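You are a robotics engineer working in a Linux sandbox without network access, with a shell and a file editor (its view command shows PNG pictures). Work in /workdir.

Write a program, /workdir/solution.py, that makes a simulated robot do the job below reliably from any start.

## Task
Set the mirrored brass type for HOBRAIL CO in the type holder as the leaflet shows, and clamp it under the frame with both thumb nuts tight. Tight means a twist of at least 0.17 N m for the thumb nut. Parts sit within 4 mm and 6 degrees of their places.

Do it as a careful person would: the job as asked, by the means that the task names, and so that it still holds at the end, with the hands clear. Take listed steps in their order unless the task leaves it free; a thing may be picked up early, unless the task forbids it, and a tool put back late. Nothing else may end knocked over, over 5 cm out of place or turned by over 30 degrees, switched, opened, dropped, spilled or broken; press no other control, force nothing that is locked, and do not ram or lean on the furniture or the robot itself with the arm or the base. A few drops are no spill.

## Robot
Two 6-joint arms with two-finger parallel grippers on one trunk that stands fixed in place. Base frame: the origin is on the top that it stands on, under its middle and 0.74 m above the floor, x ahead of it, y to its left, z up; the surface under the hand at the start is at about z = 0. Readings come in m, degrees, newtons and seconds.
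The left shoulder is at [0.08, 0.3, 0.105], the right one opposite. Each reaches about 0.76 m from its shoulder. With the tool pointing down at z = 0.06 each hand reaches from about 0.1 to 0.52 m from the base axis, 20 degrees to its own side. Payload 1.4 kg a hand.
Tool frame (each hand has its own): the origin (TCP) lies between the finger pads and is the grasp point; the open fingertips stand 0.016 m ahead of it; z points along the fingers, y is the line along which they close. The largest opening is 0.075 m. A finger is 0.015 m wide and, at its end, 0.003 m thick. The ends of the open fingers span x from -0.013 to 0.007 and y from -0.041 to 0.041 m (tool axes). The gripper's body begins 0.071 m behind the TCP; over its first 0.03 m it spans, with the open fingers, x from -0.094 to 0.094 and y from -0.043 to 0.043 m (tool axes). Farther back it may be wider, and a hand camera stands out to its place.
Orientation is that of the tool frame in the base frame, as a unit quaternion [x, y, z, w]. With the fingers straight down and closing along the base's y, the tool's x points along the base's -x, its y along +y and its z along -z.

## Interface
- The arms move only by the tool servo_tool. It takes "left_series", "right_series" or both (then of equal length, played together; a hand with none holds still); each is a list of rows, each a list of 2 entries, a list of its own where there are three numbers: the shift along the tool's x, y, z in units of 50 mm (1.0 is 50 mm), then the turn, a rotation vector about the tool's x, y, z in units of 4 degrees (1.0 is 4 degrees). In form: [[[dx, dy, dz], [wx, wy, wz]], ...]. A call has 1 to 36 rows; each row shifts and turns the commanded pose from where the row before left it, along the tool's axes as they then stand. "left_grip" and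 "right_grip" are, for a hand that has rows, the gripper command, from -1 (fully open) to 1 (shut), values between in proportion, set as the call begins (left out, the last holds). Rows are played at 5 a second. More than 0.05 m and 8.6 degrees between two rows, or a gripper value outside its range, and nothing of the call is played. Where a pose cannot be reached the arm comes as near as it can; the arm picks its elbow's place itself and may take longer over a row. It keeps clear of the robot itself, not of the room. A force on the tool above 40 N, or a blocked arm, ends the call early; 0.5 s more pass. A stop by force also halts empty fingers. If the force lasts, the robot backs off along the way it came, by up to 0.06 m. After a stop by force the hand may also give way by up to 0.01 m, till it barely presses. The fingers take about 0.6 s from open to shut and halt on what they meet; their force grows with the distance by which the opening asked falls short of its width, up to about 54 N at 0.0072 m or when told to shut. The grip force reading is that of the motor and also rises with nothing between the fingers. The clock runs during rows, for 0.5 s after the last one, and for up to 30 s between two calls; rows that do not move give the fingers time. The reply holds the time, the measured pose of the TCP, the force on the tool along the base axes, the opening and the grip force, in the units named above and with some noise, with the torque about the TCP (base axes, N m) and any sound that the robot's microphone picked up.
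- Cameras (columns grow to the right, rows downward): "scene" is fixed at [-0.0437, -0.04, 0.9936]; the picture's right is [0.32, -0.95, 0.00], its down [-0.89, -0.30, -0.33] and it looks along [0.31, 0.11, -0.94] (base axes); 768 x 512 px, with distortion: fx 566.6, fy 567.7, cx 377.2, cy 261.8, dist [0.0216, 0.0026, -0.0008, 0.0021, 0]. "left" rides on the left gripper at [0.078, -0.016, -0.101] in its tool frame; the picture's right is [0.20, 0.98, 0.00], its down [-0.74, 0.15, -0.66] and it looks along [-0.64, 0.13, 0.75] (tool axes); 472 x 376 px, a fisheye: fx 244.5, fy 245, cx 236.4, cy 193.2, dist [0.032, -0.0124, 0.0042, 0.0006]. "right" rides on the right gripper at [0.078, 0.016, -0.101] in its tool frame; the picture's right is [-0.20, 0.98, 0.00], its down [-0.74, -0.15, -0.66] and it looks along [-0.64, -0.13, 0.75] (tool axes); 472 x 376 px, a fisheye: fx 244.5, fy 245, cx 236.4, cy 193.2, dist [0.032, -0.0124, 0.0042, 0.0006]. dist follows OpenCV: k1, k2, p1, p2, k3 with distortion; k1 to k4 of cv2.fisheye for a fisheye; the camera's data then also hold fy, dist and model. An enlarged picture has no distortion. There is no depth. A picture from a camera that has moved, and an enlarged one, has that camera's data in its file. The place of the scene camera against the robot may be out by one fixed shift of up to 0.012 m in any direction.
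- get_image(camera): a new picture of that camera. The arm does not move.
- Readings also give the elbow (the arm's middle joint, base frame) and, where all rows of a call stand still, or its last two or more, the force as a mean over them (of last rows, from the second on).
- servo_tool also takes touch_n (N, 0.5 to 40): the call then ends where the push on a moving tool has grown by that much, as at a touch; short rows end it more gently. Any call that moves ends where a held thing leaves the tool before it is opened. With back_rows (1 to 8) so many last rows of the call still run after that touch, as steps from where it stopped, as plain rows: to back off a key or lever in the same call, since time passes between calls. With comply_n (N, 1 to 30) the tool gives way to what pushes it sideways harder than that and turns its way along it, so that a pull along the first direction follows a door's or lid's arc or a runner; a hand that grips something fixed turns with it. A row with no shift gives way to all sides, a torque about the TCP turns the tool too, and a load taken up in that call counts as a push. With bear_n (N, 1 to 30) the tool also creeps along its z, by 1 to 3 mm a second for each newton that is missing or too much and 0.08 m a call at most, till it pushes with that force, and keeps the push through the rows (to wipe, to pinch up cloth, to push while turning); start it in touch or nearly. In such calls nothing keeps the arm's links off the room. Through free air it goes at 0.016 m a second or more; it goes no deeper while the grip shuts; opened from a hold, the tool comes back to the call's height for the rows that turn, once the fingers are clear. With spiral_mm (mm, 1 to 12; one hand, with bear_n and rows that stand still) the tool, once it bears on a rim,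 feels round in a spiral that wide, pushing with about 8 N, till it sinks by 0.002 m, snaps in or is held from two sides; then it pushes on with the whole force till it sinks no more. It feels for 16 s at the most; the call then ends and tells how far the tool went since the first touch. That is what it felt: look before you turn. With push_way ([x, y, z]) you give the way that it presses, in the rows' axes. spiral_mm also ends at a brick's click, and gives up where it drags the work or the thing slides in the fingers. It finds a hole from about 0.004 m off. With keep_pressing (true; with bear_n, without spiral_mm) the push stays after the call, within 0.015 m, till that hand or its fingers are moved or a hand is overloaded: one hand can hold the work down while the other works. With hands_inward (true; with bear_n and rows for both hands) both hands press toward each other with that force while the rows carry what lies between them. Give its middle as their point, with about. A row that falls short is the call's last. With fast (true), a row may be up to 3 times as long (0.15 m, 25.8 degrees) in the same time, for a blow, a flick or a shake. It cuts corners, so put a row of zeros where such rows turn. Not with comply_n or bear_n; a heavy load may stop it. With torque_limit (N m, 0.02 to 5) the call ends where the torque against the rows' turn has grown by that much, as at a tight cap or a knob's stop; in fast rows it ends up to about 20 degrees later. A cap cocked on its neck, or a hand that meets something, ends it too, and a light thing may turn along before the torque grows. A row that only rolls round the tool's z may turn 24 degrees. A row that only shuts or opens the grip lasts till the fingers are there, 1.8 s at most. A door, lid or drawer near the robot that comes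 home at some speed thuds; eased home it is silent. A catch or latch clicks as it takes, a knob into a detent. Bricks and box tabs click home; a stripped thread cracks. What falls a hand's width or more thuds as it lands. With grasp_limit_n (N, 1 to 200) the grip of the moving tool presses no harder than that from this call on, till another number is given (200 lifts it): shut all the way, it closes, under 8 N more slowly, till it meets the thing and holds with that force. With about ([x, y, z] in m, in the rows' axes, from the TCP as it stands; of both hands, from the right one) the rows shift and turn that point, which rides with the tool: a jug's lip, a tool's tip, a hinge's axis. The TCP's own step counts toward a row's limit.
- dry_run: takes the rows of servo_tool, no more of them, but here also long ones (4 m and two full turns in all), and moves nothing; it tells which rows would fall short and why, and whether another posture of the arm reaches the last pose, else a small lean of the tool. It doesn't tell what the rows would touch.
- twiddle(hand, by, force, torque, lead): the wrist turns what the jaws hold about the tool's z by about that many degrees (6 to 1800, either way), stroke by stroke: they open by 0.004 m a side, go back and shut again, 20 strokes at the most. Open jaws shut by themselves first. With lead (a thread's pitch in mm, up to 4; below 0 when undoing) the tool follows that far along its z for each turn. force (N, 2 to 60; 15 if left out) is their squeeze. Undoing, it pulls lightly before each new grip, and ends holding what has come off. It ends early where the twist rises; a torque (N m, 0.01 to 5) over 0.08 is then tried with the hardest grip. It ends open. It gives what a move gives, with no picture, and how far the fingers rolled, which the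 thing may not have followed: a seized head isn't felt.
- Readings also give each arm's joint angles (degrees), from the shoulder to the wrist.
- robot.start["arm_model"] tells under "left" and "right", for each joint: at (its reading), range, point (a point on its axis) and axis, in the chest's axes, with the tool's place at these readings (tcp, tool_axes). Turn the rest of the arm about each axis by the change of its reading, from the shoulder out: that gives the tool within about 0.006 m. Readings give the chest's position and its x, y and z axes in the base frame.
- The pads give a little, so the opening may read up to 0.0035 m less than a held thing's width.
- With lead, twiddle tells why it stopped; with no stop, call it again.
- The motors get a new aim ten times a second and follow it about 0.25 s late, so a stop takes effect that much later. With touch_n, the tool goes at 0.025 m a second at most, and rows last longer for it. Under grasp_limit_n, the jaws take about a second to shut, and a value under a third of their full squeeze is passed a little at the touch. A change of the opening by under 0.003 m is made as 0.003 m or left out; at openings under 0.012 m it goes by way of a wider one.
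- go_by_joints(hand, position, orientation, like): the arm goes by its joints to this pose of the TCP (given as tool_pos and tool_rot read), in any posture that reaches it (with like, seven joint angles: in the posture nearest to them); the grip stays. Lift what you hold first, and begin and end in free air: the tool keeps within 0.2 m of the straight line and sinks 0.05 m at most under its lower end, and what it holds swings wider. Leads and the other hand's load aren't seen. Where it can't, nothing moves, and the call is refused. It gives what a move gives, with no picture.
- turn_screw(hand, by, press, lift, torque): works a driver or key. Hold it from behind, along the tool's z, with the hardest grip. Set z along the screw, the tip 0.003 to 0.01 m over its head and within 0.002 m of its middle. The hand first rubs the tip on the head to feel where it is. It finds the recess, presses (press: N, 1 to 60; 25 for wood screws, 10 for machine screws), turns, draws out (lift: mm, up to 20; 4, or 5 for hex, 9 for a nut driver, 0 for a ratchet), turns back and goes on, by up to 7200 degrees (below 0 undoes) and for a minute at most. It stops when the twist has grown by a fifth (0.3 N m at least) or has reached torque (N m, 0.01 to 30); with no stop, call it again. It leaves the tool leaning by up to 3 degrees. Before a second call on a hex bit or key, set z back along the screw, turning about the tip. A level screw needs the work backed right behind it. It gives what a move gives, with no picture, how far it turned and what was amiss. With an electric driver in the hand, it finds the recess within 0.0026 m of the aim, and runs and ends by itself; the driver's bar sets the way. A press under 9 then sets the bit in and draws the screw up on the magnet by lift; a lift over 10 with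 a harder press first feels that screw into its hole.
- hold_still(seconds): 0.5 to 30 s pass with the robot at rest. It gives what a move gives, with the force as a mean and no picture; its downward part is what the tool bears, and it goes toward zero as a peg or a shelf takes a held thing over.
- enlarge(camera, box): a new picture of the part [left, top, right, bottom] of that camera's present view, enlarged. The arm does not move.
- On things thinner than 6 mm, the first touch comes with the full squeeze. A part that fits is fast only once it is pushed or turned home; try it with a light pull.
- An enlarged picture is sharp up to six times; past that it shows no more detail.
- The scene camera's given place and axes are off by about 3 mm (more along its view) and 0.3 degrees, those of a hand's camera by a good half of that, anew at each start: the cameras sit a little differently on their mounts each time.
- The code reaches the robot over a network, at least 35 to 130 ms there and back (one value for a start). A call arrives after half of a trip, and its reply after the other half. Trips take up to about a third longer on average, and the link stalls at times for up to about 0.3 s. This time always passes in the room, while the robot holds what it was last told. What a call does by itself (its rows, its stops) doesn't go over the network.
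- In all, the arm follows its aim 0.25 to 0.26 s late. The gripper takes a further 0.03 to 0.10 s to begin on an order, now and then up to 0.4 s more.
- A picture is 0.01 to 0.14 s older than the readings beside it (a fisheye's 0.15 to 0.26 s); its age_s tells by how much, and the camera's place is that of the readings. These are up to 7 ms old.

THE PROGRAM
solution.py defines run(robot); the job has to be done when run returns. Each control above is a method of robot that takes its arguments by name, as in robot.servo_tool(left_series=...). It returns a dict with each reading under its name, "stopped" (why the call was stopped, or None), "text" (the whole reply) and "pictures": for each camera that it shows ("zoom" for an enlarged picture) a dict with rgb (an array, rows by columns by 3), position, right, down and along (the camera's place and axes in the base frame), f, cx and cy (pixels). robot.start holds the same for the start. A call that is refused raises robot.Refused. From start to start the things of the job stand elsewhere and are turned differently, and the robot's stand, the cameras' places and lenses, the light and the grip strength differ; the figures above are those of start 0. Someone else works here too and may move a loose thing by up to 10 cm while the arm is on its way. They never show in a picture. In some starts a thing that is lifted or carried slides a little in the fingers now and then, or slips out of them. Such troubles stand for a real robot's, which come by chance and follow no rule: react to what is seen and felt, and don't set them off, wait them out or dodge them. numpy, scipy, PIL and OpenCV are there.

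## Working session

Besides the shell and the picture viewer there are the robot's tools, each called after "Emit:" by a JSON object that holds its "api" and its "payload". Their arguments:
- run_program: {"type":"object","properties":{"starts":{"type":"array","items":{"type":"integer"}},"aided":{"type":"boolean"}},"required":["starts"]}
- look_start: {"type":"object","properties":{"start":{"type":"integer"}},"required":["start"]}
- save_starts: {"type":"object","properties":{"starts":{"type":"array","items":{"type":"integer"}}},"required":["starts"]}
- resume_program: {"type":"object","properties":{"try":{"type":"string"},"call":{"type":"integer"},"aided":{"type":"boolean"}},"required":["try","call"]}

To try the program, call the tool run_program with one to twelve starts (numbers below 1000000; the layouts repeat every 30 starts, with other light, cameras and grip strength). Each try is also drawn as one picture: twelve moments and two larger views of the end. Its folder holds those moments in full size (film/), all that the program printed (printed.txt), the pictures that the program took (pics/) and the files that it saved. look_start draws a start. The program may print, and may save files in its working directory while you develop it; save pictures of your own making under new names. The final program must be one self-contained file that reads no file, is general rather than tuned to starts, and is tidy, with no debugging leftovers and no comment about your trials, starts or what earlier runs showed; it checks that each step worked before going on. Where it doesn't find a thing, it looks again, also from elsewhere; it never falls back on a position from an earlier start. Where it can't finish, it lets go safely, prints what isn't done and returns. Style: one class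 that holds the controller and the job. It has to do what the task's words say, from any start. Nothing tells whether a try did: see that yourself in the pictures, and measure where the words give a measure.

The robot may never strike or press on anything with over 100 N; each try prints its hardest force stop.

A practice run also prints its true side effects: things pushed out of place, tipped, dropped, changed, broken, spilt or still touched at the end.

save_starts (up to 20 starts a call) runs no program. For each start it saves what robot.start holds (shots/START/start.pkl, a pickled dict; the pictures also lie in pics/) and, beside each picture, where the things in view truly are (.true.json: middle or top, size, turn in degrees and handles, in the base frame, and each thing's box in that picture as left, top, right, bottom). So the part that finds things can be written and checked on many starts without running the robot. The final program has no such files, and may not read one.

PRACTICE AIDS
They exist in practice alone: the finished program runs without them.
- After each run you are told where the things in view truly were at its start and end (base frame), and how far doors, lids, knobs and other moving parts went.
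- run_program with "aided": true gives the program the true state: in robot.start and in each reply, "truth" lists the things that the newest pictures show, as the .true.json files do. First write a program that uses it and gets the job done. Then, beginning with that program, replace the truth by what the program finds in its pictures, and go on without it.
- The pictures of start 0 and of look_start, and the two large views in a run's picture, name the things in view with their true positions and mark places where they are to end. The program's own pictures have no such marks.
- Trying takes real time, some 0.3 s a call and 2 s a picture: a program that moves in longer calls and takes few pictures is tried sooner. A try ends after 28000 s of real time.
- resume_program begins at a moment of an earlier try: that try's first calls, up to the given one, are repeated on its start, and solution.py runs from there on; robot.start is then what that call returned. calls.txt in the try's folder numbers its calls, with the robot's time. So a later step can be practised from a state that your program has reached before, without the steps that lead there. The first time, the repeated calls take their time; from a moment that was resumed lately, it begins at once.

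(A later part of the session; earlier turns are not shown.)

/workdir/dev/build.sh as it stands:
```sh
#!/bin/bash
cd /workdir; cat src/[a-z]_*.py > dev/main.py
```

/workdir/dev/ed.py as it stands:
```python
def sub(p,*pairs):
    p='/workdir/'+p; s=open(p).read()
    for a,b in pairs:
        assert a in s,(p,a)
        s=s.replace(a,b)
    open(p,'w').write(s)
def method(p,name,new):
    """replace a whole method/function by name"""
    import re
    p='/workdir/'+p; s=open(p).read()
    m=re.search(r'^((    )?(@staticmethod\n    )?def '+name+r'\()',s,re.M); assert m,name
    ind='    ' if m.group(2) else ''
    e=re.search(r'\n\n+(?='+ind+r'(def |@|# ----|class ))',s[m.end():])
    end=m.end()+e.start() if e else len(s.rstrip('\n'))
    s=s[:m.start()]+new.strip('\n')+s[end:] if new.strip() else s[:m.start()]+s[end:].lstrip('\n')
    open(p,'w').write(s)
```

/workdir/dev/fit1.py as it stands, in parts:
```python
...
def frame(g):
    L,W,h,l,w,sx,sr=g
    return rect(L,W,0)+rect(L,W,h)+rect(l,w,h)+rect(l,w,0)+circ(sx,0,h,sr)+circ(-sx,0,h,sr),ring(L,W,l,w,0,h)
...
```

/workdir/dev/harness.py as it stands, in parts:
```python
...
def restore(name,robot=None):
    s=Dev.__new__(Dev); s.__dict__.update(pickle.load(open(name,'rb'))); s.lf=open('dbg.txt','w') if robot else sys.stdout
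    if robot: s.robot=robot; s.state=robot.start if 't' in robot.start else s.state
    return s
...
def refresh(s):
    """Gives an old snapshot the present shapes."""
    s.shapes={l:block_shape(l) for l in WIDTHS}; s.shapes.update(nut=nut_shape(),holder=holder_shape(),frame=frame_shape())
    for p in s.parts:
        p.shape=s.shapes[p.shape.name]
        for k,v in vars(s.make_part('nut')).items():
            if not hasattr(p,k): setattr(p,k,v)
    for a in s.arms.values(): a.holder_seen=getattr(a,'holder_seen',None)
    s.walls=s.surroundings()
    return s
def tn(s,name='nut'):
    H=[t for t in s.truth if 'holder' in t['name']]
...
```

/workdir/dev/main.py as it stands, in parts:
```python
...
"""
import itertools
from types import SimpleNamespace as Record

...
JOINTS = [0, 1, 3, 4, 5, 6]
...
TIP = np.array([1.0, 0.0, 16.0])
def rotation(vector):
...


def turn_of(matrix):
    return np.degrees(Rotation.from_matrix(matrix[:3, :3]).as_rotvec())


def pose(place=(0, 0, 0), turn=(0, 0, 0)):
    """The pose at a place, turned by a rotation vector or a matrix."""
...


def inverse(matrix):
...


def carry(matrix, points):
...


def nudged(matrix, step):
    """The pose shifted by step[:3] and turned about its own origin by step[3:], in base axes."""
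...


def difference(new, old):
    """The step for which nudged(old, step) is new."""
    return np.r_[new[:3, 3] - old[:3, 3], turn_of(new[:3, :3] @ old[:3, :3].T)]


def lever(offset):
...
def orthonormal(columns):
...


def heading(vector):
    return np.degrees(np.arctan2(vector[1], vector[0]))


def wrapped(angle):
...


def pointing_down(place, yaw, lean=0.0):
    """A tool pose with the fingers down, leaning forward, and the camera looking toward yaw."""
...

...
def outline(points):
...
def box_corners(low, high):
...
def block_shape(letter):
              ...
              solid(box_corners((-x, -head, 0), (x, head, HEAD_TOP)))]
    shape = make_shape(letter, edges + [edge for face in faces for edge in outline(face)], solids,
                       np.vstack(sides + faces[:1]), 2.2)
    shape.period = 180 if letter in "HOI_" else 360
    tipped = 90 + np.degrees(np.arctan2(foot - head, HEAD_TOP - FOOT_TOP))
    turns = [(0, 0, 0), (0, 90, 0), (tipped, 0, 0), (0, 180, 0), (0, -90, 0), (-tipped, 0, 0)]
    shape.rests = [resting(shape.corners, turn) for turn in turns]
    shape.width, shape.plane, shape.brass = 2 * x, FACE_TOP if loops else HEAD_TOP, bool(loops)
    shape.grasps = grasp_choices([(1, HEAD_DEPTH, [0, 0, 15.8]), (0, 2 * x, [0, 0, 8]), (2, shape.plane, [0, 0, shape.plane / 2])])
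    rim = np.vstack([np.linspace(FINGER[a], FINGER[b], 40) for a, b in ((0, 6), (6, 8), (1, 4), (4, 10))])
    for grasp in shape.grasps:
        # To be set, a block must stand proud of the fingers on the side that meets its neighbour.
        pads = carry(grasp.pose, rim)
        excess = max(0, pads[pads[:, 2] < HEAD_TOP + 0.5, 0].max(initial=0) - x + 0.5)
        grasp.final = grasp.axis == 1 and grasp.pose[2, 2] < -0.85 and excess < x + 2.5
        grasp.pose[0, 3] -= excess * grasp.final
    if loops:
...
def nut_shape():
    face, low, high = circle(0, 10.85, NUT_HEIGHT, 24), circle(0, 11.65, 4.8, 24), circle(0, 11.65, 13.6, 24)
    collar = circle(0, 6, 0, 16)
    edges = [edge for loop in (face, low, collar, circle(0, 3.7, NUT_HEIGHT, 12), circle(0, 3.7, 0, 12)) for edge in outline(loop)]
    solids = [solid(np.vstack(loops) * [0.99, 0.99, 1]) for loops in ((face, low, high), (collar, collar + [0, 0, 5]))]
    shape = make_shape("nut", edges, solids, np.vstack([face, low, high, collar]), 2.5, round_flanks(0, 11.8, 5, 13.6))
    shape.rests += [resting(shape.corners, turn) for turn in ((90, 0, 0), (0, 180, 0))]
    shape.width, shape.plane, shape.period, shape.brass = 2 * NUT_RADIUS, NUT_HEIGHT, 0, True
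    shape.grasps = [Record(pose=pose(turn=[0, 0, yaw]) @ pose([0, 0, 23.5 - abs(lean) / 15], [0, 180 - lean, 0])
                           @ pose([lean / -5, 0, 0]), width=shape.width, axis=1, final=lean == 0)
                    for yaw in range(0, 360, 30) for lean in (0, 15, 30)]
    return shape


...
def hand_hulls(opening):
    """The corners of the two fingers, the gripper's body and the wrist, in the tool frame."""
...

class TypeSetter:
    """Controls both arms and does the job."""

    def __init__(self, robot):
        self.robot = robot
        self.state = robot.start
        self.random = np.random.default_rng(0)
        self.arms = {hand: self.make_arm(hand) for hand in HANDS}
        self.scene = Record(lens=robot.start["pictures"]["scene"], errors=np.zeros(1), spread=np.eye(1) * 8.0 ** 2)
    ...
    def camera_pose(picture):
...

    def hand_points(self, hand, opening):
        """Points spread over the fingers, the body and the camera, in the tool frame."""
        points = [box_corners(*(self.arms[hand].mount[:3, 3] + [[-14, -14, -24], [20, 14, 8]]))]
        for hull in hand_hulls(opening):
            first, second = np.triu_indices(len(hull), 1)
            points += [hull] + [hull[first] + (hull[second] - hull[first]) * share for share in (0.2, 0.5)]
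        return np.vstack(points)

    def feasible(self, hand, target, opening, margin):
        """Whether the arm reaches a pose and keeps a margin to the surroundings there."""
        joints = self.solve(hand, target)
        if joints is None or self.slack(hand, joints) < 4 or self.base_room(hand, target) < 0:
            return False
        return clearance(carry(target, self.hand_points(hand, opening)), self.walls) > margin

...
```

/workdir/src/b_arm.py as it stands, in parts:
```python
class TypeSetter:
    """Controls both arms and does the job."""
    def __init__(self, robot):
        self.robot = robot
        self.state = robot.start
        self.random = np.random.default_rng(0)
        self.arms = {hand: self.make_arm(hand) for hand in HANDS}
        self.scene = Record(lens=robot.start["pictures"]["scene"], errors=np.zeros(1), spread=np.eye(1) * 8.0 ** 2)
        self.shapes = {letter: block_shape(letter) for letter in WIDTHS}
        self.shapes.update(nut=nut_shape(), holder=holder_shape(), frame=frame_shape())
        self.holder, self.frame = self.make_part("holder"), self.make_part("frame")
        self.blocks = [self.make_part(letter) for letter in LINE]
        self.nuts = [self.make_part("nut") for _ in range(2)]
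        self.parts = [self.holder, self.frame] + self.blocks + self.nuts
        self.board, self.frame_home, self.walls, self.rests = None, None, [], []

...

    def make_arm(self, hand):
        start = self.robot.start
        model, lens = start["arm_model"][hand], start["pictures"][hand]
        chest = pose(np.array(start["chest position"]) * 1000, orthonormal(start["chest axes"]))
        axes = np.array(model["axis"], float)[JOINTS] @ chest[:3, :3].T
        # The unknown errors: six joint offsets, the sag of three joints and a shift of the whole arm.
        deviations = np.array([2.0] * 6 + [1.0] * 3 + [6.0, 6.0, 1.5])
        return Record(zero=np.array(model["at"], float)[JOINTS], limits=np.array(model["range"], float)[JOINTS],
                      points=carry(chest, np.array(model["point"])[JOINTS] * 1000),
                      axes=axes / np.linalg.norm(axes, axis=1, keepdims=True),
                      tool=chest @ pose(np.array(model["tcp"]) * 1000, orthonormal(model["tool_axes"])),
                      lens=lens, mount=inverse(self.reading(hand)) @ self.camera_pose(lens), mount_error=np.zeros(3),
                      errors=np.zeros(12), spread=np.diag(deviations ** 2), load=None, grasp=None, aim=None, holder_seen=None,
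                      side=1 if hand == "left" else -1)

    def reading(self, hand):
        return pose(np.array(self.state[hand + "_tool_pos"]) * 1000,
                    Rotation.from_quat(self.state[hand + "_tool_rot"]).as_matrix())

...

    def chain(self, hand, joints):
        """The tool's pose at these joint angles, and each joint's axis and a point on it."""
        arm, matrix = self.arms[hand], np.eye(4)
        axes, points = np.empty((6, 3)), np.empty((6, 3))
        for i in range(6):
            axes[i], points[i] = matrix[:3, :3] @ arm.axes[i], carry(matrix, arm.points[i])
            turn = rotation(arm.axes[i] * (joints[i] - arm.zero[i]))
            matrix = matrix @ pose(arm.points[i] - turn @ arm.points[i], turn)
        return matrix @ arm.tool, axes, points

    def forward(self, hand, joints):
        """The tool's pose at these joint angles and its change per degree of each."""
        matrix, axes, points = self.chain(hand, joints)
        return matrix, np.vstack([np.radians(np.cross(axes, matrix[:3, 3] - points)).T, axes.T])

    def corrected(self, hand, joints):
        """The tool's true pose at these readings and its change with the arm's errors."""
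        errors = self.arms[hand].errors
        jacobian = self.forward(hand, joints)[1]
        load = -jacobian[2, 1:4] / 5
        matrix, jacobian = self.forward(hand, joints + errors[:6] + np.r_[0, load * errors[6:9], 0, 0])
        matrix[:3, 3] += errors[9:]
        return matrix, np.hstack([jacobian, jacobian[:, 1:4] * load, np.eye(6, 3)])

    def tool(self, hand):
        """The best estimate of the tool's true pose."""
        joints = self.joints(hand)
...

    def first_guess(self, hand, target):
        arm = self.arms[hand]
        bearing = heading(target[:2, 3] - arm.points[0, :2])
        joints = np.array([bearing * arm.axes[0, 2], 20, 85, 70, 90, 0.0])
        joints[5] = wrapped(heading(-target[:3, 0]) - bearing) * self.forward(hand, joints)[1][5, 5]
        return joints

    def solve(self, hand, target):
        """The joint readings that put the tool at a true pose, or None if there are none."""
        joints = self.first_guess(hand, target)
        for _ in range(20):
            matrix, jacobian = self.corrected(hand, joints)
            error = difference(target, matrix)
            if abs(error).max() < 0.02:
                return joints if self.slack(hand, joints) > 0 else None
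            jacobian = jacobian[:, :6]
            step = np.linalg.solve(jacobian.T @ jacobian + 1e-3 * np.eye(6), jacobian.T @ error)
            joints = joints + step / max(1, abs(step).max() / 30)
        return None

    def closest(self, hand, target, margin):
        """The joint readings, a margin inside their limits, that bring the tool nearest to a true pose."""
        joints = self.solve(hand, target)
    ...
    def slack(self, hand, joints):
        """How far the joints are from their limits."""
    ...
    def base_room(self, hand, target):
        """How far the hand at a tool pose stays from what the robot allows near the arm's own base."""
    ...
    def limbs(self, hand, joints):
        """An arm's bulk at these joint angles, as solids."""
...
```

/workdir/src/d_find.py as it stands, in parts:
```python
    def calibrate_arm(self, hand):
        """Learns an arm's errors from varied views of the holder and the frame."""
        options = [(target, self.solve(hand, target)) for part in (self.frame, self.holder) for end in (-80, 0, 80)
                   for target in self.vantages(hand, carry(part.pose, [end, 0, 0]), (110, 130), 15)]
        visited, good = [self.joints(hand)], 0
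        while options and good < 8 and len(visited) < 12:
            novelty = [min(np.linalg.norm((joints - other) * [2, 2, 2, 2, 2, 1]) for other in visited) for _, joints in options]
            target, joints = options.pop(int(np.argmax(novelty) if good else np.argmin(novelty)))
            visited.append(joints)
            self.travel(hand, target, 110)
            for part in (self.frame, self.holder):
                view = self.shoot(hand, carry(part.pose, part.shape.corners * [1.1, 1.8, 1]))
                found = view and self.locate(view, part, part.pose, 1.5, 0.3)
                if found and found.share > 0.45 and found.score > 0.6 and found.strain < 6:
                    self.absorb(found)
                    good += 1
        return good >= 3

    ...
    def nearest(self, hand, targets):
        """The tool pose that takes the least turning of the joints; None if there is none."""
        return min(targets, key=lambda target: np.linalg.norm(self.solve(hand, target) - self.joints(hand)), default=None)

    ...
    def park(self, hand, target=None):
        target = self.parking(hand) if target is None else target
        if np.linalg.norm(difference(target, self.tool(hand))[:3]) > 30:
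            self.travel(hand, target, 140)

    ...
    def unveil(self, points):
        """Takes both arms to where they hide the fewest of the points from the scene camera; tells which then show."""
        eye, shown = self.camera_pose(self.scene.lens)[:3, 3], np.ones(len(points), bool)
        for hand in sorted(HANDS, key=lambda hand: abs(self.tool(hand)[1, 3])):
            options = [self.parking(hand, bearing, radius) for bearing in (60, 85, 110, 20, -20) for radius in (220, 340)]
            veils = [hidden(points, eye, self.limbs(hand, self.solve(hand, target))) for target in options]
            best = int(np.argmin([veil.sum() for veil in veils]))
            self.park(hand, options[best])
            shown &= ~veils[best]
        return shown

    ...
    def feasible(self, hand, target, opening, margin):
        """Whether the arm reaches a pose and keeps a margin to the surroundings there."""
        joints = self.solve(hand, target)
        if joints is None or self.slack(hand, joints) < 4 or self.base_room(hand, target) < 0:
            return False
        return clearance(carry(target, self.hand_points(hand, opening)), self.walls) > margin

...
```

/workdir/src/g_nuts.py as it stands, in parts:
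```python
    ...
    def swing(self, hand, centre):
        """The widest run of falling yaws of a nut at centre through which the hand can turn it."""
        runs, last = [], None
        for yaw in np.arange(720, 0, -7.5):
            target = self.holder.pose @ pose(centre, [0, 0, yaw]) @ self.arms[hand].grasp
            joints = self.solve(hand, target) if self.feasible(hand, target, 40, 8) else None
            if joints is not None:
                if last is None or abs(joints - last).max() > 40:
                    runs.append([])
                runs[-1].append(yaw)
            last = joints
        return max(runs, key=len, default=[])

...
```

View /workdir/dev/o.png

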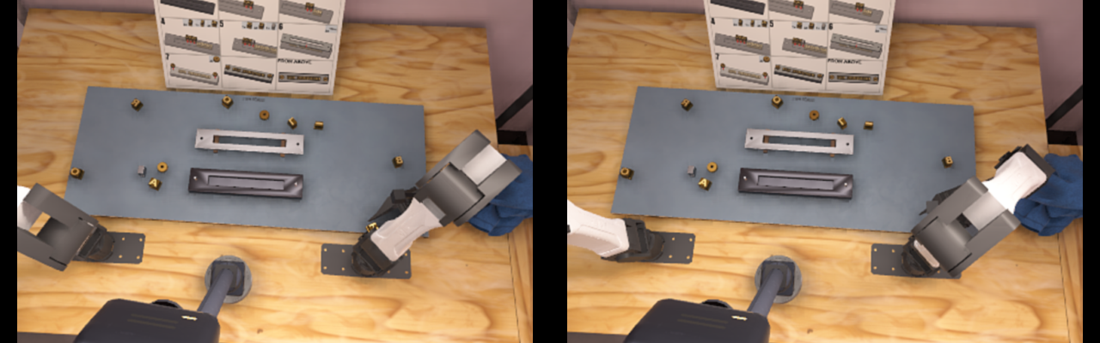

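```bash
cd /workdir; awk -F'[[ ]' '$2>=300 && $2<=345' runs/026_start14/dbg.txt | grep -E " at |load|SET|no holder" | cut -c1-150; echo; awk -F'[[ ]' '$2>=410 && $2<=510' runs/026_start14/dbg.txt | grep -E " at |load|SET|no holder|LINE" | cut -c1-150
```

```text
[310 t=521]    load True w 18.0 F 29.6 in tool [-2.99  0.16 31.14] [-0.02 -0.36 -0.26]
[312 t=526]    load True w 18.0 F 30.5 in tool [-3.71  0.73 31.12] [-0.04 -0.62 -0.31]
[313 t=526]     at [-13.5   0.7  59. ] [-12.2  -0.4   0.2] F [0.0, -0.4, -0.4] TRUE [-13.94   2.78  58.5 ] tilt 12
[315 t=528]     at [-18.4  -4.1  47.8] [-11.2  -0.    0.1] F [-0.3, 0.6, -1.1] TRUE [-17.88  -0.45  45.5 ] tilt 12
[317 t=529]     at [-16.   -0.9  37.3] [-13.1  -0.5  -0. ] F [0.2, -0.6, -0.3] TRUE [-15.23   0.96  36.5 ] tilt 13
[319 t=530]     at [-16.4  -3.1  44.3] [-11.1   0.2  -0.4] F [-0.3, 0.2, -1.2] TRUE [-17.     0.02  42.5 ] tilt 12
[320 t=530]     at [-16.5  -1.9  42.7] [-12.6   0.4  -0.2] F [-0.3, 0.2, -1.2] TRUE [-17.     0.02  42.5 ] tilt 12
[322 t=532]     at [-16.1  -5.2  35.2] [-11.2   0.2  -0.3] F [-0.6, 0.5, 0.3] TRUE [-17.41  -1.33  32.5 ] tilt 12
[324 t=533]     at [-15.9  -3.4  24.9] [-12.   -0.6   0.8] F [-0.7, -0.3, -1.0] TRUE [-15.65  -0.39  24.5 ] tilt 12
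[326 t=534]     at [-17.4  -2.7  25. ] [-12.4  -0.1   0.2] F [-0.4, 0.2, -1.4] TRUE [-15.65  -0.39  25.5 ] tilt 12
[328 t=536]     at [-18.   -2.   28.6] [-12.4   0.2  -0.3] F [0.3, 0.2, -1.4] TRUE [-16.12   0.49  28.5 ] tilt 12
[330 t=537]     at [-16.7  -3.   27.1] [-12.3   0.1  -0.2] F [-0.3, 1.0, 0.1] TRUE [-15.65  -0.39  27.5 ] tilt 12
[332 t=539]     at [-16.2  -2.8  24.9] [-12.4   0.3  -0.4] F [0.2, -0.2, -0.1] TRUE [-15.65  -0.39  24.5 ] tilt 12
[334 t=540]     at [-16.4  -3.1  20.9] [-12.2   0.1  -0.3] F [-0.8, 0.3, -0.1] TRUE [-14.76   0.08  21.5 ] tilt 12
[336 t=544]     at [-14.1   0.2  17.6] [ 0.2  3.1 -0.8] F [-0.3, 0.9, -0.8] TRUE [-13.41  -0.34  16.5 ] tilt 2
[338 t=546]     at [-23.4   0.2  21.3] [ 0.8  2.  -0.2] F [-0.1, 1.4, -0.3] TRUE [-23.71  -0.15  20.5 ] tilt 1
[340 t=549]     at [-22.9   0.7  15.2] [ 0.5  1.6 -0.3] F [-0.1, -0.2, -1.5] TRUE [-22.82   0.32  14.5 ] tilt 1
[342 t=551]     at [-19.4   0.3  12.8] [ 0.1  0.8 -0.1] F [1.3, -0.1, 5.2] TRUE [-20.12  -0.5   11.5 ] tilt 1
[343 t=553] SET R left False
[345 t=555]    load True w 18.0 F 29.8 in tool [-3.28  0.83 30.77] [-0.05 -0.4  -0.41]

[414 t=643]    load True w 17.6 F 29.6 in tool [ 2.85  1.28 31.75] [0.05 0.47 0.09]
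[416 t=646]    load True w 17.6 F 28.9 in tool [ 3.32  0.81 30.92] [0.15 0.23 0.08]
[417 t=646]     at [18.2  0.3 59.7] [-12.4  -0.6   0.1] F [0.6, -0.3, -1.3] TRUE [16.94  2.21 60.5 ] tilt 12
[419 t=648]     at [18.3 -0.6 45.1] [-12.3  -0.2  -0.1] F [-0.1, -3.1, -1.5] TRUE [16.94  2.21 44.5 ] tilt 12
[420 t=648]     at [17.3 -0.3 44.9] [-12.4  -0.2   0. ] F [-0.1, -3.1, -1.5] TRUE [16.94  2.21 44.5 ] tilt 12
[422 t=650]     at [21.6 -3.3 30.7] [-12.1  -0.3  -0.2] F [0.3, -0.6, -0.5] TRUE [20.59 -0.38 30.5 ] tilt 12
[424 t=651]     at [19.2 -3.5 24.9] [-12.1   0.6  -0.2] F [-1.0, -1.0, -1.4] TRUE [18.82 -1.32 25.5 ] tilt 12
[426 t=652]     at [19.4 -4.  25.4] [-12.    0.5  -0. ] F [0.6, 1.1, -1.4] TRUE [17.94 -1.79 25.5 ] tilt 12
[428 t=654]     at [20.2 -4.3 28.5] [-11.8  -0.1   0. ] F [0.4, 0.9, -0.6] TRUE [18.82 -1.32 28.5 ] tilt 12
[430 t=656]     at [20.2 -4.1 24.1] [-12.1  -0.3  -0. ] F [0.2, 0.6, -0.1] TRUE [18.82 -1.32 24.5 ] tilt 12
[432 t=657]     at [19.2 -3.8 20.9] [-12.1  -0.2  -0.1] F [0.3, 1.2, 0.3] TRUE [17.94 -1.79 21.5 ] tilt 12
[434 t=661]     at [20.5  2.5 21.9] [-0.2  2.5  0.3] F [0.3, 1.9, 0.0] TRUE [20.06  2.74 22.5 ] tilt 3
[435 t=664] SET I right False
[437 t=665]    load True w 17.6 F 28.8 in tool [ 3.45  1.41 31.58] [0.16 0.42 0.08]
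[438 t=665]     at [20.9  2.2 60.1] [11.4 -0.3  0.1] F [-0.7, 0.1, 0.1] TRUE [19.7  -0.85 60.5 ] tilt 11
[440 t=667]     at [16.2  3.  41.4] [11.6  0.8  0.3] F [0.6, 0.2, -0.5] TRUE [15.65  0.39 41.5 ] tilt 12
[442 t=668]     at [18.7  3.2 42.2] [11.5  0.3  0.2] F [-0.4, -0.6, -1.0] TRUE [18.35 -0.43 42.5 ] tilt 12
[443 t=668]     at [18.7  3.2 42.2] [11.5  0.3  0.2] F [-0.4, -0.6, -1.0] TRUE [18.35 -0.43 42.5 ] tilt 12
[445 t=670]     at [22.1  3.  33. ] [12.2 -0.4 -0.1] F [-0.2, 0.0, -1.2] TRUE [21.47  0.09 33.5 ] tilt 12
[447 t=672]     at [19.6  3.9 25.1] [12.1  0.1 -0.1] F [-0.8, -1.7, -1.6] TRUE [18.35 -0.43 25.5 ] tilt 12
[449 t=673]     at [21.2  2.9 30.1] [12.2 -0.3 -0.1] F [-0.3, -0.7, -0.2] TRUE [20.59 -0.38 30.5 ] tilt 12
[451 t=675]     at [19.6  3.2 22.3] [12.2 -0.  -0. ] F [-0.1, 0.4, -0.6] TRUE [18.35 -0.43 22.5 ] tilt 12
[453 t=678]     at [19.5 -4.2 21.2] [ 0.7  2.6 -0.4] F [-0.4, -1.3, 0.5] TRUE [19.82 -5.32 22.5 ] tilt 2
[454 t=681] SET I right False
[456 t=687]    load True w 17.6 F 29.3 in tool [ 3.15 -1.24 30.7 ] [ 0.26 -0.12  0.1 ]
[478 t=708]    load True w 17.6 F 28.2 in tool [ 2.7  -1.57 32.21] [-0.1  -0.19 -0.08]
[480 t=714]    load True w 17.6 F 28.2 in tool [ 2.92  1.41 32.78] [0.05 0.41 0.08]
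[481 t=714]     at [21.1  0.9 61.5] [10.8  0.1 -0.5] F [0.0, -0.8, -1.1] TRUE [20.17 -1.73 62.5 ] tilt 10
[483 t=716]     at [18.1  4.2 38.5] [11.4  0.7 -0.2] F [0.0, 0.9, -0.5] TRUE [17.41  1.33 39.5 ] tilt 11
[485 t=717]     at [20.4  5.7 41.7] [12.1  0.3  0.3] F [-0.3, 0.2, -0.1] TRUE [19.18  2.27 42.5 ] tilt 12
[487 t=718]     at [20.7  4.3 43.6] [12.1 -0.4  0.4] F [0.4, -0.1, 0.5] TRUE [19.65  1.39 44.5 ] tilt 12
[488 t=718]     at [20.7  4.3 43.7] [12.1 -0.4  0.4] F [0.4, -0.1, 0.5] TRUE [19.65  1.39 44.5 ] tilt 12
[490 t=720]     at [19.2  4.1 31.7] [12.  -0.1  0.2] F [-0.1, 0.3, -0.5] TRUE [18.77  0.92 32.5 ] tilt 12
[492 t=722]     at [19.9  3.2 30.5] [11.9 -0.1  0. ] F [0.4, 0.7, -0.4] TRUE [19.24  0.03 31.5 ] tilt 12
[494 t=723]     at [20.1  3.1 30.3] [11.8 -0.2  0. ] F [-0.4, -0.2, -1.6] TRUE [19.24  0.03 31.5 ] tilt 12
[496 t=725]     at [20.1  2.2 21.7] [12.2  0.1 -0.1] F [0.1, -0.4, -0.7] TRUE [18.82 -1.32 22.5 ] tilt 12
[498 t=728]     at [20.1  0.2 16.6] [ 2.   2.9 -0.7] F [-0.8, -0.6, 0.1] TRUE [19.7  -0.85 17.5 ] tilt 3
[500 t=731]     at [13.2  0.  12.2] [ 1.6  1.4 -0.6] F [0.7, 2.0, -0.8] TRUE [12.53 -0.13 13.5 ] tilt 2
[502 t=732]     at [12.9  0.1 11.9] [ 1.6  0.5 -0.7] F [0.7, 2.5, 0.3] TRUE [11.65 -0.6  13.5 ] tilt 1
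[504 t=735]     at [12.9  0.3 10.8] [ 1.5  0.4 -0.6] F [0.3, -0.5, 0.1] TRUE [11.65 -0.6  11.5 ] tilt 1
[506 t=738] SET I right True
[508 t=740] LINE H 0.2,-0.0(0.3) O 0.2,0.5(1.2) B 0.3,-0.1(0.7) R 0.3,0.3(1.0) A 0.4,-0.1(0.0) I 0.4,-0.2(0.0)
```

```bash
cd /workdir; for d in runs/02[3-6]*; do echo $d $(grep -c "SET.*True" $d/dbg.txt) $(grep "SET.*False" $d/dbg.txt | cut -d' ' -f4,5 | tr '\n' ','); done; for d in runs/025_start12 runs/026_start0 runs/026_start3; do grep -B4 "SET.*False" $d/dbg.txt | grep -E " at |SET|load" | cut -c1-140; done; grep -E "NUT|twist|DRAW" runs/026_start3/dbg.txt runs/026_start0/dbg.txt | cut -d: -f2- | cut -c1-170; grep -h "LINE" runs/026_start3/dbg.txt | tail -1; python3 -c "import scipy; print(scipy.__version__)"
```

```text
runs/023_start1 0
runs/024_start1 0
runs/025_start0 0
runs/025_start12 10 H right,B left,B left,R left,R left,L left,
runs/026_start0 10 H right,H right,O left,A left,A left,
runs/026_start14 7 O left,R left,I right,I right,
runs/026_start2 0
runs/026_start3 10 O left,O left,
[128 t=238]     at [-71.1  -2.6  22.2] [-12.2   0.1  -0.1] F [0.1, 0.0, -0.3] TRUE [-71.   -1.   20.5] tilt 12
[130 t=241]     at [-70.1  -0.1  21.8] [-1.5  2.9  0.3] F [-1.9, -1.9, -0.7] TRUE [-70.    0.   21.5] tilt 3
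[131 t=244] SET H right False
[261 t=420]     at [-39.3  -1.1  17.5] [-2.2 -0.3  0.9] F [-0.8, 2.6, 2.4] TRUE [-40.    0.   18.5] tilt 2
[263 t=422]     at [-39.   -0.9  17.5] [-2.1 -1.1  0.7] F [-0.9, 2.2, 4.6] TRUE [-40.    0.   18.5] tilt 3
[264 t=424] SET B left False
[284 t=443]     at [-38.6  -0.2  17.4] [-2.1 -1.   0.5] F [0.2, 1.4, 2.8] TRUE [-40.    1.   18.5] tilt 3
[286 t=446]     at [-38.4  -0.3  17.4] [-2.3 -1.8  0.5] F [-0.9, 2.7, 4.6] TRUE [-40.    1.   18.5] tilt 4
[287 t=448] SET B left False
[405 t=592]     at [-18.3   0.   15. ] [ 0.  -1.5  0.6] F [-0.5, 1.9, 3.3] TRUE [-18.    0.   12.5] tilt 3
[407 t=594]     at [-12.   -0.6  12.3] [-1.8 -2.9  0.7] F [-0.7, 2.5, 5.8] TRUE [-18.    0.   12.5] tilt 4
[408 t=597] SET R left False
[430 t=618]     at [-23.1   0.9  18.5] [0.3 0.7 1.1] F [-0.4, 1.8, 3.2] TRUE [-21.    0.   15.5] tilt 2
[432 t=620]     at [-22.9   1.1  18.4] [0.1 0.  1.1] F [0.8, 1.8, 4.0] TRUE [-21.    0.   15.5] tilt 2
[433 t=623] SET R left False
[666 t=938]     at [27.2  0.2 16.4] [-0.7 -1.   0.1] F [0.1, 3.0, 2.1] TRUE [29.   0.  14.5] tilt 3
[668 t=941]     at [27.5  0.2 16.8] [-1.  -2.   0.3] F [0.2, 2.7, 6.5] TRUE [29.   0.  14.5] tilt 4
[669 t=944] SET L left False
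[135 t=232]     at [-69.5  -3.9  21.9] [-12.2  -0.    0.1] F [0.8, 1.3, 0.4] TRUE [-70.99  -1.24  20.5 ] tilt 12
[137 t=236]     at [-65.9  -4.8  23.2] [-1.3  0.6 -0.8] F [-0.7, 0.3, 0.3] TRUE [-66.94  -4.17  23.5 ] tilt 3
[138 t=238] SET H right False
[150 t=246]     at [-68.7  -3.3  21.5] [-11.5   0.    0. ] F [0.5, 0.2, -0.8] TRUE [-71.01  -0.24  21.5 ] tilt 12
[152 t=250]     at [-67.3   0.   22.4] [-1.3  0.7 -0. ] F [0.5, -0.3, -0.7] TRUE [-69.02   0.8   21.5 ] tilt 3
[153 t=252] SET H right False
[262 t=393]     at [-49.8  -0.   14.5] [-0.2 -1.6  0.9] F [0.1, 2.2, 3.4] TRUE [-53.01   0.07  14.5 ] tilt 3
[264 t=395]     at [-49.   -0.5  14.3] [-0.1 -2.2  1. ] F [0.1, 3.8, 4.3] TRUE [-53.01   0.07  13.5 ] tilt 3
[265 t=398] SET O left False
[450 t=634]     at [11.3 -3.1 27.1] [-11.8  -0.2   0.3] F [-0.4, -0.6, -0.5] TRUE [ 5.    0.09 25.5 ] tilt 13
[452 t=635] SET A left False
[482 t=661]     at [-4.2  0.1 18.1] [-1.3 -1.8  0.5] F [0.2, 1.2, 4.0] TRUE [-5.02  0.91 19.5 ] tilt 3
[484 t=663]     at [-5.6 -0.1 18.3] [-1.1 -2.3  0.4] F [1.2, 2.8, 4.1] TRUE [-5.02  0.91 18.5 ] tilt 3
[485 t=666] SET A left False
[455 t=689]     at [75.1 -2.3 22.1] [-11.9   0.6  -0.2] F [-1.2, 0.8, 1.0] TRUE [75.   0.  19.5] tilt 12
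[457 t=693]     at [75.2  0.9 21.9] [-0.6  1.8 -0.4] F [-1.8, 1.0, 3.3] TRUE [75.   1.  18.5] tilt 1
[458 t=695] SET O left False
[478 t=714]     at [75.7  0.5 20.7] [ 0.6  3.7 -0. ] F [0.6, -0.2, 1.9] TRUE [75.   1.  17.5] tilt 2
[480 t=717]     at [75.8  0.4 21. ] [0.7 2.9 0. ] F [1.0, 1.4, 3.6] TRUE [76.   0.  17.5] tilt 1
[481 t=719] SET O left False
[78 t=162] DRAW [0. 0. 0. 0. 0. 0.]
[601 t=861]   twist 239 {'bear_n': 3} [([-115.0, 0.0, 35.5], 135.0, 0)]
[603 t=864] NUT start True [([-115.0, 0.0, 35.5], 134.0, 0)]
[612 t=887]   twist 240 {'torque_limit': 0.12} [([-115.0, 0.0, 34.5], -103.0, 0)]
[617 t=907]   twist 239 {'torque_limit': 0.12} [([-115.0, 0.0, 33.5], 21.0, 0)]
[622 t=926]   twist 240 {'torque_limit': 0.12} [([-114.0, 0.0, 33.5], 143.0, 0)]
[627 t=945]   twist 239 {'torque_limit': 0.12} [([-114.0, 0.0, 32.5], -96.0, 0)]
[632 t=964]   twist 240 {'torque_limit': 0.12} [([-114.0, 0.0, 31.5], 24.0, 0)]
[641 t=986]   twist 239 {'torque_limit': 0.12} [([-114.0, 0.0, 31.5], 146.0, 0)]
[646 t=1004]   twist 239 {'torque_limit': 0.12} [([-114.0, 0.0, 30.5], -95.0, 0)]
[651 t=1021]   twist 154 {'torque_limit': 0.12} [([-115.0, 0.0, 29.5], 110.0, 0)]
[657 t=1040] STOP twiddle the twist at the wrist rose to the torque asked for
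[657 t=1040] NUT twiddle 0.28 ['fingers rolled: 15.0', 'strokes: 2'] [([-115.0, 0.0, 29.5], 96.0, 0)]
[663 t=1057] STOP twiddle the twist at the wrist rose to the torque asked for
[663 t=1057] NUT twiddle 0.28 ['fingers rolled: 0.0', 'strokes: 2'] [([-115.0, -1.0, 29.5], 87.0, 0)]
[665 t=1060] NUT True [([-115.0, -1.0, 29.5], 87.0, 0)]
[697 t=1102]   twist 232 {'bear_n': 3} [([-115.0, 1.0, 29.5], 88.0, 0), ([115.0, -0.0, 35.5], -68.0, 0)]
[699 t=1106] NUT start True [([-115.0, 1.0, 29.5], 88.0, 0), ([115.0, -0.0, 35.5], -68.0, 0)]
[706 t=1126]   twist 232 {'torque_limit': 0.12} [([-115.0, 1.0, 29.5], 88.0, 0), ([115.0, -0.0, 34.5], 58.0, 0)]
[713 t=1145]   twist 232 {'torque_limit': 0.12} [([-115.0, 1.0, 29.5], 88.0, 0), ([115.0, -0.0, 33.5], -172.0, 0)]
[720 t=1165]   twist 232 {'torque_limit': 0.12} [([-115.0, 1.0, 29.5], 88.0, 0), ([115.0, -1.0, 33.5], -42.0, 0)]
[729 t=1186]   twist 232 {'torque_limit': 0.12} [([-115.0, 1.0, 29.5], 88.0, 0), ([115.0, -0.0, 32.5], 85.0, 0)]
[736 t=1206]   twist 232 {'torque_limit': 0.12} [([-115.0, 1.0, 29.5], 88.0, 0), ([115.0, -0.0, 31.5], -148.0, 0)]
[745 t=1227]   twist 232 {'torque_limit': 0.12} [([-115.0, 1.0, 29.5], 88.0, 0), ([115.0, -0.0, 31.5], -18.0, 0)]
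[752 t=1247]   twist 232 {'torque_limit': 0.12} [([-115.0, 1.0, 29.5], 88.0, 0), ([115.0, -1.0, 30.5], 114.0, 0)]
[761 t=1268]   twist 212 {'torque_limit': 0.12} [([-115.0, 1.0, 29.5], 88.0, 0), ([115.0, -0.0, 29.5], -100.0, 0)]
[767 t=1289] STOP twiddle the twist at the wrist rose to the torque asked for
[767 t=1289] NUT twiddle 0.28 ['fingers rolled: 7.0', 'strokes: 2'] [([-115.0, 1.0, 29.5], 88.0, 0), ([115.0, -1.0, 29.5], -111.0, 0)]
[773 t=1306] STOP twiddle the twist at the wrist rose to the torque asked for
[773 t=1306] NUT twiddle 0.28 ['fingers rolled: 0.0', 'strokes: 2'] [([-115.0, 1.0, 29.5], 88.0, 0), ([115.0, -0.0, 29.5], -122.0, 0)]
[775 t=1309] NUT True [([-115.0, 1.0, 29.5], 88.0, 0), ([115.0, -0.0, 29.5], -122.0, 0)]
[108 t=197] DRAW [ 28.96   3.27  -0.     0.     0.   -17.92]
[1079 t=1682] NUT False []
[531 t=774] LINE R 0.3,-0.7(-0.3) A 0.4,-0.5(0.4) I 0.4,-0.6(-0.6) L 0.4,-0.7(0.3) _ 0.5,-0.3(-0.3) C 0.5,-0.0(-0.5) O 2.2,-0.2(1.6)
1.16.1
```

```bash
cd /workdir; cp -r src dev/src_bak1; python3 - <<'E'
import sys; sys.path.insert(0,'dev')
from ed import *
method('src/a_head.py','turn_of','''
def turn_of(matrix):
    return np.degrees(Rotation.from_matrix(matrix[..., :3, :3]).as_rotvec())
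''')
method('src/a_head.py','difference','''
def difference(new, old):
    """The step for which nudged(old, step) is new; either may be a stack of poses."""
    return np.concatenate([(new - old)[..., :3, 3], turn_of(new[..., :3, :3] @ old[..., :3, :3].swapaxes(-1, -2))], -1)
''')
sub('src/a_head.py',('''    return np.degrees(np.arctan2(vector[1], vector[0]))''','''    return np.degrees(np.arctan2(vector[..., 1], vector[..., 0]))'''))
method('src/b_arm.py','make_arm','''
    def make_arm(self, hand):
        start = self.robot.start
        model, lens = start["arm_model"][hand], start["pictures"][hand]
        chest = pose(np.array(start["chest position"]) * 1000, orthonormal(start["chest axes"]))
        axes, points = np.array(model["axis"], float)[JOINTS] @ chest[:3, :3].T, carry(chest, np.array(model["point"])[JOINTS] * 1000)
        axes /= np.linalg.norm(axes, axis=1, keepdims=True)
        twists = np.zeros((6, 4, 4))
        twists[:, :3, :3], twists[:, :3, 3] = np.cross(np.eye(3), axes[:, None]), np.cross(points, axes)
        # The unknown errors: six joint offsets, the sag of three joints and a shift of the whole arm.
        deviations = np.array([2.0] * 6 + [1.0] * 3 + [6.0, 6.0, 1.5])
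        return Record(zero=np.array(model["at"], float)[JOINTS], limits=np.array(model["range"], float)[JOINTS],
                      points=points, axes=axes, twists=twists, side=1 if hand == "left" else -1,
                      tool=chest @ pose(np.array(model["tcp"]) * 1000, orthonormal(model["tool_axes"])),
                      lens=lens, mount=inverse(self.reading(hand)) @ self.camera_pose(lens), mount_error=np.zeros(3),
                      errors=np.zeros(12), spread=np.diag(deviations ** 2),
                      load=None, grasp=None, aim=None, holder_seen=None, misses=[])
''')
method('src/b_arm.py','chain','''
    def chain(self, hand, joints):
        """The tool's pose at a set of joint angles, or at each of many, and each joint's axis and a point on it."""
        arm = self.arms[hand]
        angles = np.radians(joints - arm.zero)[..., None, None]
        links = np.eye(4) + np.sin(angles) * arm.twists + (1 - np.cos(angles)) * (arm.twists @ arm.twists)
        for i in range(1, 6):
            links[..., i, :, :] = links[..., i - 1, :, :] @ links[..., i, :, :]
        axes, points = ((links[..., :3, :3] @ vectors[..., None])[..., 0] for vectors in (arm.axes, arm.points))
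        return links[..., 5, :, :] @ arm.tool, axes, points + links[..., :3, 3]
''')
method('src/b_arm.py','forward','''
    def forward(self, hand, joints):
        """The tool's pose at these joint angles and its change per degree of each."""
        matrix, axes, points = self.chain(hand, joints)
        shifts = np.radians(np.cross(axes, matrix[..., None, :3, 3] - points))
        return matrix, np.concatenate([shifts, axes], -1).swapaxes(-1, -2)
''')
method('src/b_arm.py','corrected','''
    def corrected(self, hand, joints):
        """The tool's true pose at these readings and its change with the arm's errors."""
        errors = self.arms[hand].errors
        load, actual = -self.forward(hand, joints)[1][..., 2, 1:4] / 5, joints + errors[:6]
        actual[..., 1:4] += load * errors[6:9]
        matrix, jacobian = self.forward(hand, actual)
        matrix[..., :3, 3] += errors[9:]
        sag = jacobian[..., 1:4] * load[..., None, :]
        return matrix, np.concatenate([jacobian, sag, np.broadcast_to(np.eye(6, 3), sag.shape)], -1)
''')
method('src/b_arm.py','first_guess','''
    def first_guess(self, hand, target):
        arm = self.arms[hand]
        bearing = heading(target[..., :2, 3] - arm.points[0, :2])
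        joints = np.array([0, 20, 85, 70, 90, 0]) + np.multiply.outer(bearing, [arm.axes[0, 2], 0, 0, 0, 0, 0])
        joints[..., 5] = wrapped(heading(-target[..., :3, 0]) - bearing) * self.chain(hand, joints)[1][..., 5, 2]
        return joints
''')
method('src/b_arm.py','solve','''
    def solve(self, hand, target):
        """The joint readings for a true tool pose, or for each of many, and how far they keep from their limits."""
        joints, (low, high) = self.first_guess(hand, target), self.arms[hand].limits.T
        for _ in range(14):
            matrix, jacobian = self.corrected(hand, joints)
            error, jacobian = difference(target, matrix), jacobian[..., :6]
            reached = abs(error).max(-1) < 0.03
            if reached.all():
                break
            back = jacobian.swapaxes(-1, -2)
            step = np.linalg.solve(back @ jacobian + 1e-3 * np.eye(6), back @ error[..., None])[..., 0]
            joints = joints + step / np.maximum(1, abs(step).max(-1, keepdims=True) / 30)
        return joints, np.where(reached, np.minimum(joints - low, high - joints).min(-1), -99)
''')
sub('src/b_arm.py',('''        joints = self.solve(hand, target)
        if joints is not None and self.slack(hand, joints) > margin:
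''','''        joints, slack = self.solve(hand, target)
        if slack > margin:
'''))
method('src/b_arm.py','slack','')
sub('src/d_find.py',
('options = [(target, self.solve(hand, target)) for','options = [(target, self.solve(hand, target)[0]) for'),
('np.linalg.norm(self.solve(hand, target) - self.joints(hand))','np.linalg.norm(self.solve(hand, target)[0] - self.joints(hand))'),
('self.limbs(hand, self.solve(hand, target))','self.limbs(hand, self.solve(hand, target)[0])'),
('''        joints = self.solve(hand, target)
        if joints is None or self.slack(hand, joints) < 4 or self.base_room(hand, target) < 0:
''','''        if self.solve(hand, target)[1] < 4 or self.base_room(hand, target) < 0:
'''))
sub('src/f_job.py',('''            joints = self.solve(hand, target)
            return -99 if joints is None else min(self.slack(hand, joints), self.base_room(hand, target) + 7, 7)
''','''            return min(self.solve(hand, target)[1], self.base_room(hand, target) + 7, 7)
'''))
sub('src/g_nuts.py',('self.solve(hand, target) if self.feasible','self.solve(hand, target)[0] if self.feasible'))
sub('dev/harness.py',('''    for a in s.arms.values(): a.holder_seen=getattr(a,'holder_seen',None)
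''','''    for a in s.arms.values():
        a.holder_seen=getattr(a,'holder_seen',None); a.misses=getattr(a,'misses',[])
        a.twists=np.zeros((6,4,4)); a.twists[:,:3,:3],a.twists[:,:3,3]=np.cross(np.eye(3),a.axes[:,None]),np.cross(a.points,a.axes)
'''))
E
grep -n "heading(" src/*.py | grep -v "def heading" | cut -c1-170; dev/build.sh; cat dev/src_bak1/[a-z]_*.py > /tmp/oldmain.py; cat > dev/t_k.py <<'E'
import sys; sys.path.insert(0,'/workdir/dev'); sys.path.insert(0,'/tmp')
from harness import *
import oldmain,glob
s=refresh(restore(sorted(glob.glob('runs/026_start14/snap*.pkl'))[0]))
o=oldmain.TypeSetter.__new__(oldmain.TypeSetter); o.__dict__=s.__dict__
j=s.joints('left')
print(abs(s.corrected('left',j)[0]-o.corrected('left',j)[0]).max(),abs(s.corrected('left',j)[1]-o.corrected('left',j)[1]).max())
r=np.random.default_rng(0)
T=np.array([pointing_down([r.uniform(120,500),r.uniform(-100,500),r.uniform(30,120)],r.uniform(-180,180),r.uniform(-50,50)) for _ in range(400)])
t=time.time(); J,sl=s.solve('left',T); print(time.time()-t)
t=time.time(); O=[o.solve('left',x) for x in T]; print(time.time()-t)
t=time.time(); N=[s.solve('left',x) for x in T]; print(time.time()-t)
print((sl>0).sum(),sum(x is not None for x in O),sum((x is not None)!=(y>0) for x,y in zip(O,sl)))
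t=time.time(); J,sl=s.solve('left',T[:40]); print(time.time()-t)
print(s.arms['left'].limits)
E
python3 dev/t_k.py
```

```text
src/b_arm.py:84:        bearing = heading(target[..., :2, 3] - arm.points[0, :2])
src/b_arm.py:86:        joints[..., 5] = wrapped(heading(-target[..., :3, 0]) - bearing) * self.chain(hand, joints)[1][..., 5, 2]
src/d_find.py:116:        return pose([*where[:2, 3], height], [0, 0, heading(where[:3, 0]) % 180])
src/e_plan.py:85:        ahead = rotation([0, 0, heading(-tool[:3, 0])])
src/e_plan.py:104:            seen = seen @ pose(turn=[0, 0, (heading(seen[2]) - heading(rest[2])) * (abs(rest[2, 2]) < 0.5)])
src/e_plan.py:107:        flat = pose([0, 0, floor + part.raised], [0, 0, heading((seen @ inverse(rest))[:3, 0])]) @ rest
src/f_job.py:131:            block.seat = pose([*where[:2, 3], SLOT_FLOOR], [0, 0, heading(where[:3, 0])])
src/g_nuts.py:57:            here = int(np.argmin(abs(wrapped(np.array(yaws) - heading(self.held_in(hand, self.holder.pose)[:3, 0])))))
8.526512829121202e-14 2.6645352591003757e-15
0.024984359741210938
0.842388391494751
0.38136816024780273
216 216 0
0.005055427551269531
[[-148.  173.]
 [ -88.  118.]
 [   2.  175.]
 [ -88.   88.]
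 [   2.  178.]
 [-118.  118.]]
```

```bash
cd /workdir; python3 - <<'E'
import sys; sys.path.insert(0,'dev')
from ed import *
sub('src/a_head.py',
('''    shape.grasps = [Record(pose=pose(turn=[0, 0, yaw]) @ pose([0, 0, 23.5 - abs(lean) / 15], [0, 180 - lean, 0])
                           @ pose([lean / -5, 0, 0]), width=shape.width, axis=1, final=lean == 0)
                    for yaw in range(0, 360, 30) for lean in (0, 15, 30)]
''','''    shape.grasps = [Record(pose=pose([0, 0, 23.5], [0, 180, 0]), width=shape.width, axis=1, final=True)]
    shape.grasps += [grasp for grasp in grasp_choices([(1, shape.width, [0, 0, 9])], 4) if grasp.pose[2, 2] > -0.99]
'''),
('''for turn in ((90, 0, 0), (0, 180, 0))]''','''for turn in ((0, 90, 0), (0, 180, 0))]'''))
method('src/a_head.py','grasp_choices','''
def grasp_choices(axes, overshoot=0.0):
    """Tool poses in a part's frame, for (closing axis, width, point between the fingertips) entries."""
    choices = []
    angles = np.add.outer([0, 90, 180, 270], [0, 15, 26, 37.5, 52.5, 64, 75]).ravel()
    for (axis, width, point), sign, angle in itertools.product(axes, (1, -1), angles):
        closing = sign * np.eye(3)[axis]
        forward = rotation(closing * angle) @ -np.eye(3)[0 if axis == 2 else 2]
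        turn = np.c_[np.cross(closing, forward), closing, forward]
        tip = point + (forward * overshoot if overshoot else np.array([0, 0, 5 * abs(turn[2, 0])]))
        choices.append(Record(pose=pose(tip - turn @ TIP, turn), width=width, axis=axis, final=False))
    return choices
''')
sub('src/a_head.py',('''class TypeSetter:''','''@functools.cache
def hand_points(opening):
    """Points spread over the fingers, the body, the camera and the wrist, in the tool frame."""
    left, right, _, wrist = hand_hulls(opening)
    points = [list(itertools.product(np.linspace(-94, 94, 18), np.linspace(-43, 43, 9), [-71])),
              list(itertools.product([-94, 98], np.linspace(-43, 43, 9), [-101])), box_corners((64, -30, -125), (98, 30, -93)), wrist]
    for hull in (left, right):
        edges = {tuple(sorted(edge)) for face in ConvexHull(hull).simplices for edge in outline(face)}
        points += [np.linspace(hull[a], hull[b], int(np.linalg.norm(hull[a] - hull[b]) / 11) + 2) for a, b in edges]
    return np.unique(np.vstack(points), axis=0)


class TypeSetter:'''),('import itertools\n','import functools\nimport itertools\n'))
method('src/d_find.py','hand_points','')
sub('src/d_find.py',('self.hand_points(hand, opening)','hand_points(opening)'))
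E
dev/build.sh; cd dev; python3 -c "
from main import *
print(hand_points(30).shape)
s=nut_shape(); print(len(s.grasps)); 
for g in s.grasps[:16]: print(g.pose[:3,2].round(2),carry(g.pose,TIP).round(1))
"; grep -n "grasps\[" ../src/*.py; grep -n "period" ../src/*.py | cut -c1-200
```

```text
../src/e_plan.py:75:        return Record(hand=key[0], grasp=part.shape.grasps[key[1]], stop=stop)
../src/g_nuts.py:49:        arm.load, arm.grasp = None, nut.shape.grasps[0].pose
../src/h_run.py:44:                if self.pick(hand, holder, holder.shape.grasps[number]) or self.arms[hand].load is holder:
../src/a_head.py:191:                  solids=solids, corners=corners, glyph=None, rests=[np.eye(4)], period=180, brass=False,
../src/a_head.py:219:    shape.period = 180 if letter in "HOI_" else 360
../src/a_head.py:248:    shape.width, shape.plane, shape.period, shape.brass = 2 * NUT_RADIUS, NUT_HEIGHT, 0, True
../src/d_find.py:164:            yaws = np.arange(0, (shape.period or 1) if rest == 0 else 360, 7.5)
../src/d_find.py:233:                for rest in (range(1, len(shape.rests) - 2 * (shape.period == 180)) if lying else [0])]
../src/e_plan.py:49:        twins = [part.pose @ pose(turn=[0, 0, yaw]) for yaw in range(0, 360, part.shape.period or 30)]
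../src/e_plan.py:103:        if part.shape.period == 0:Traceback (most recent call last):
  File "<stdin>", line 24, in <module>
  File "/workdir/dev/ed.py", line 4, in sub
    assert a in s,(p,a)
           ^^^^^^
AssertionError: ('/workdir/src/a_head.py', 'class TypeSetter:')
Traceback (most recent call last):
  File "<string>", line 3, in <module>
    print(hand_points(30).shape)
          ^^^^^^^^^^^
NameError: name 'hand_points' is not defined
```

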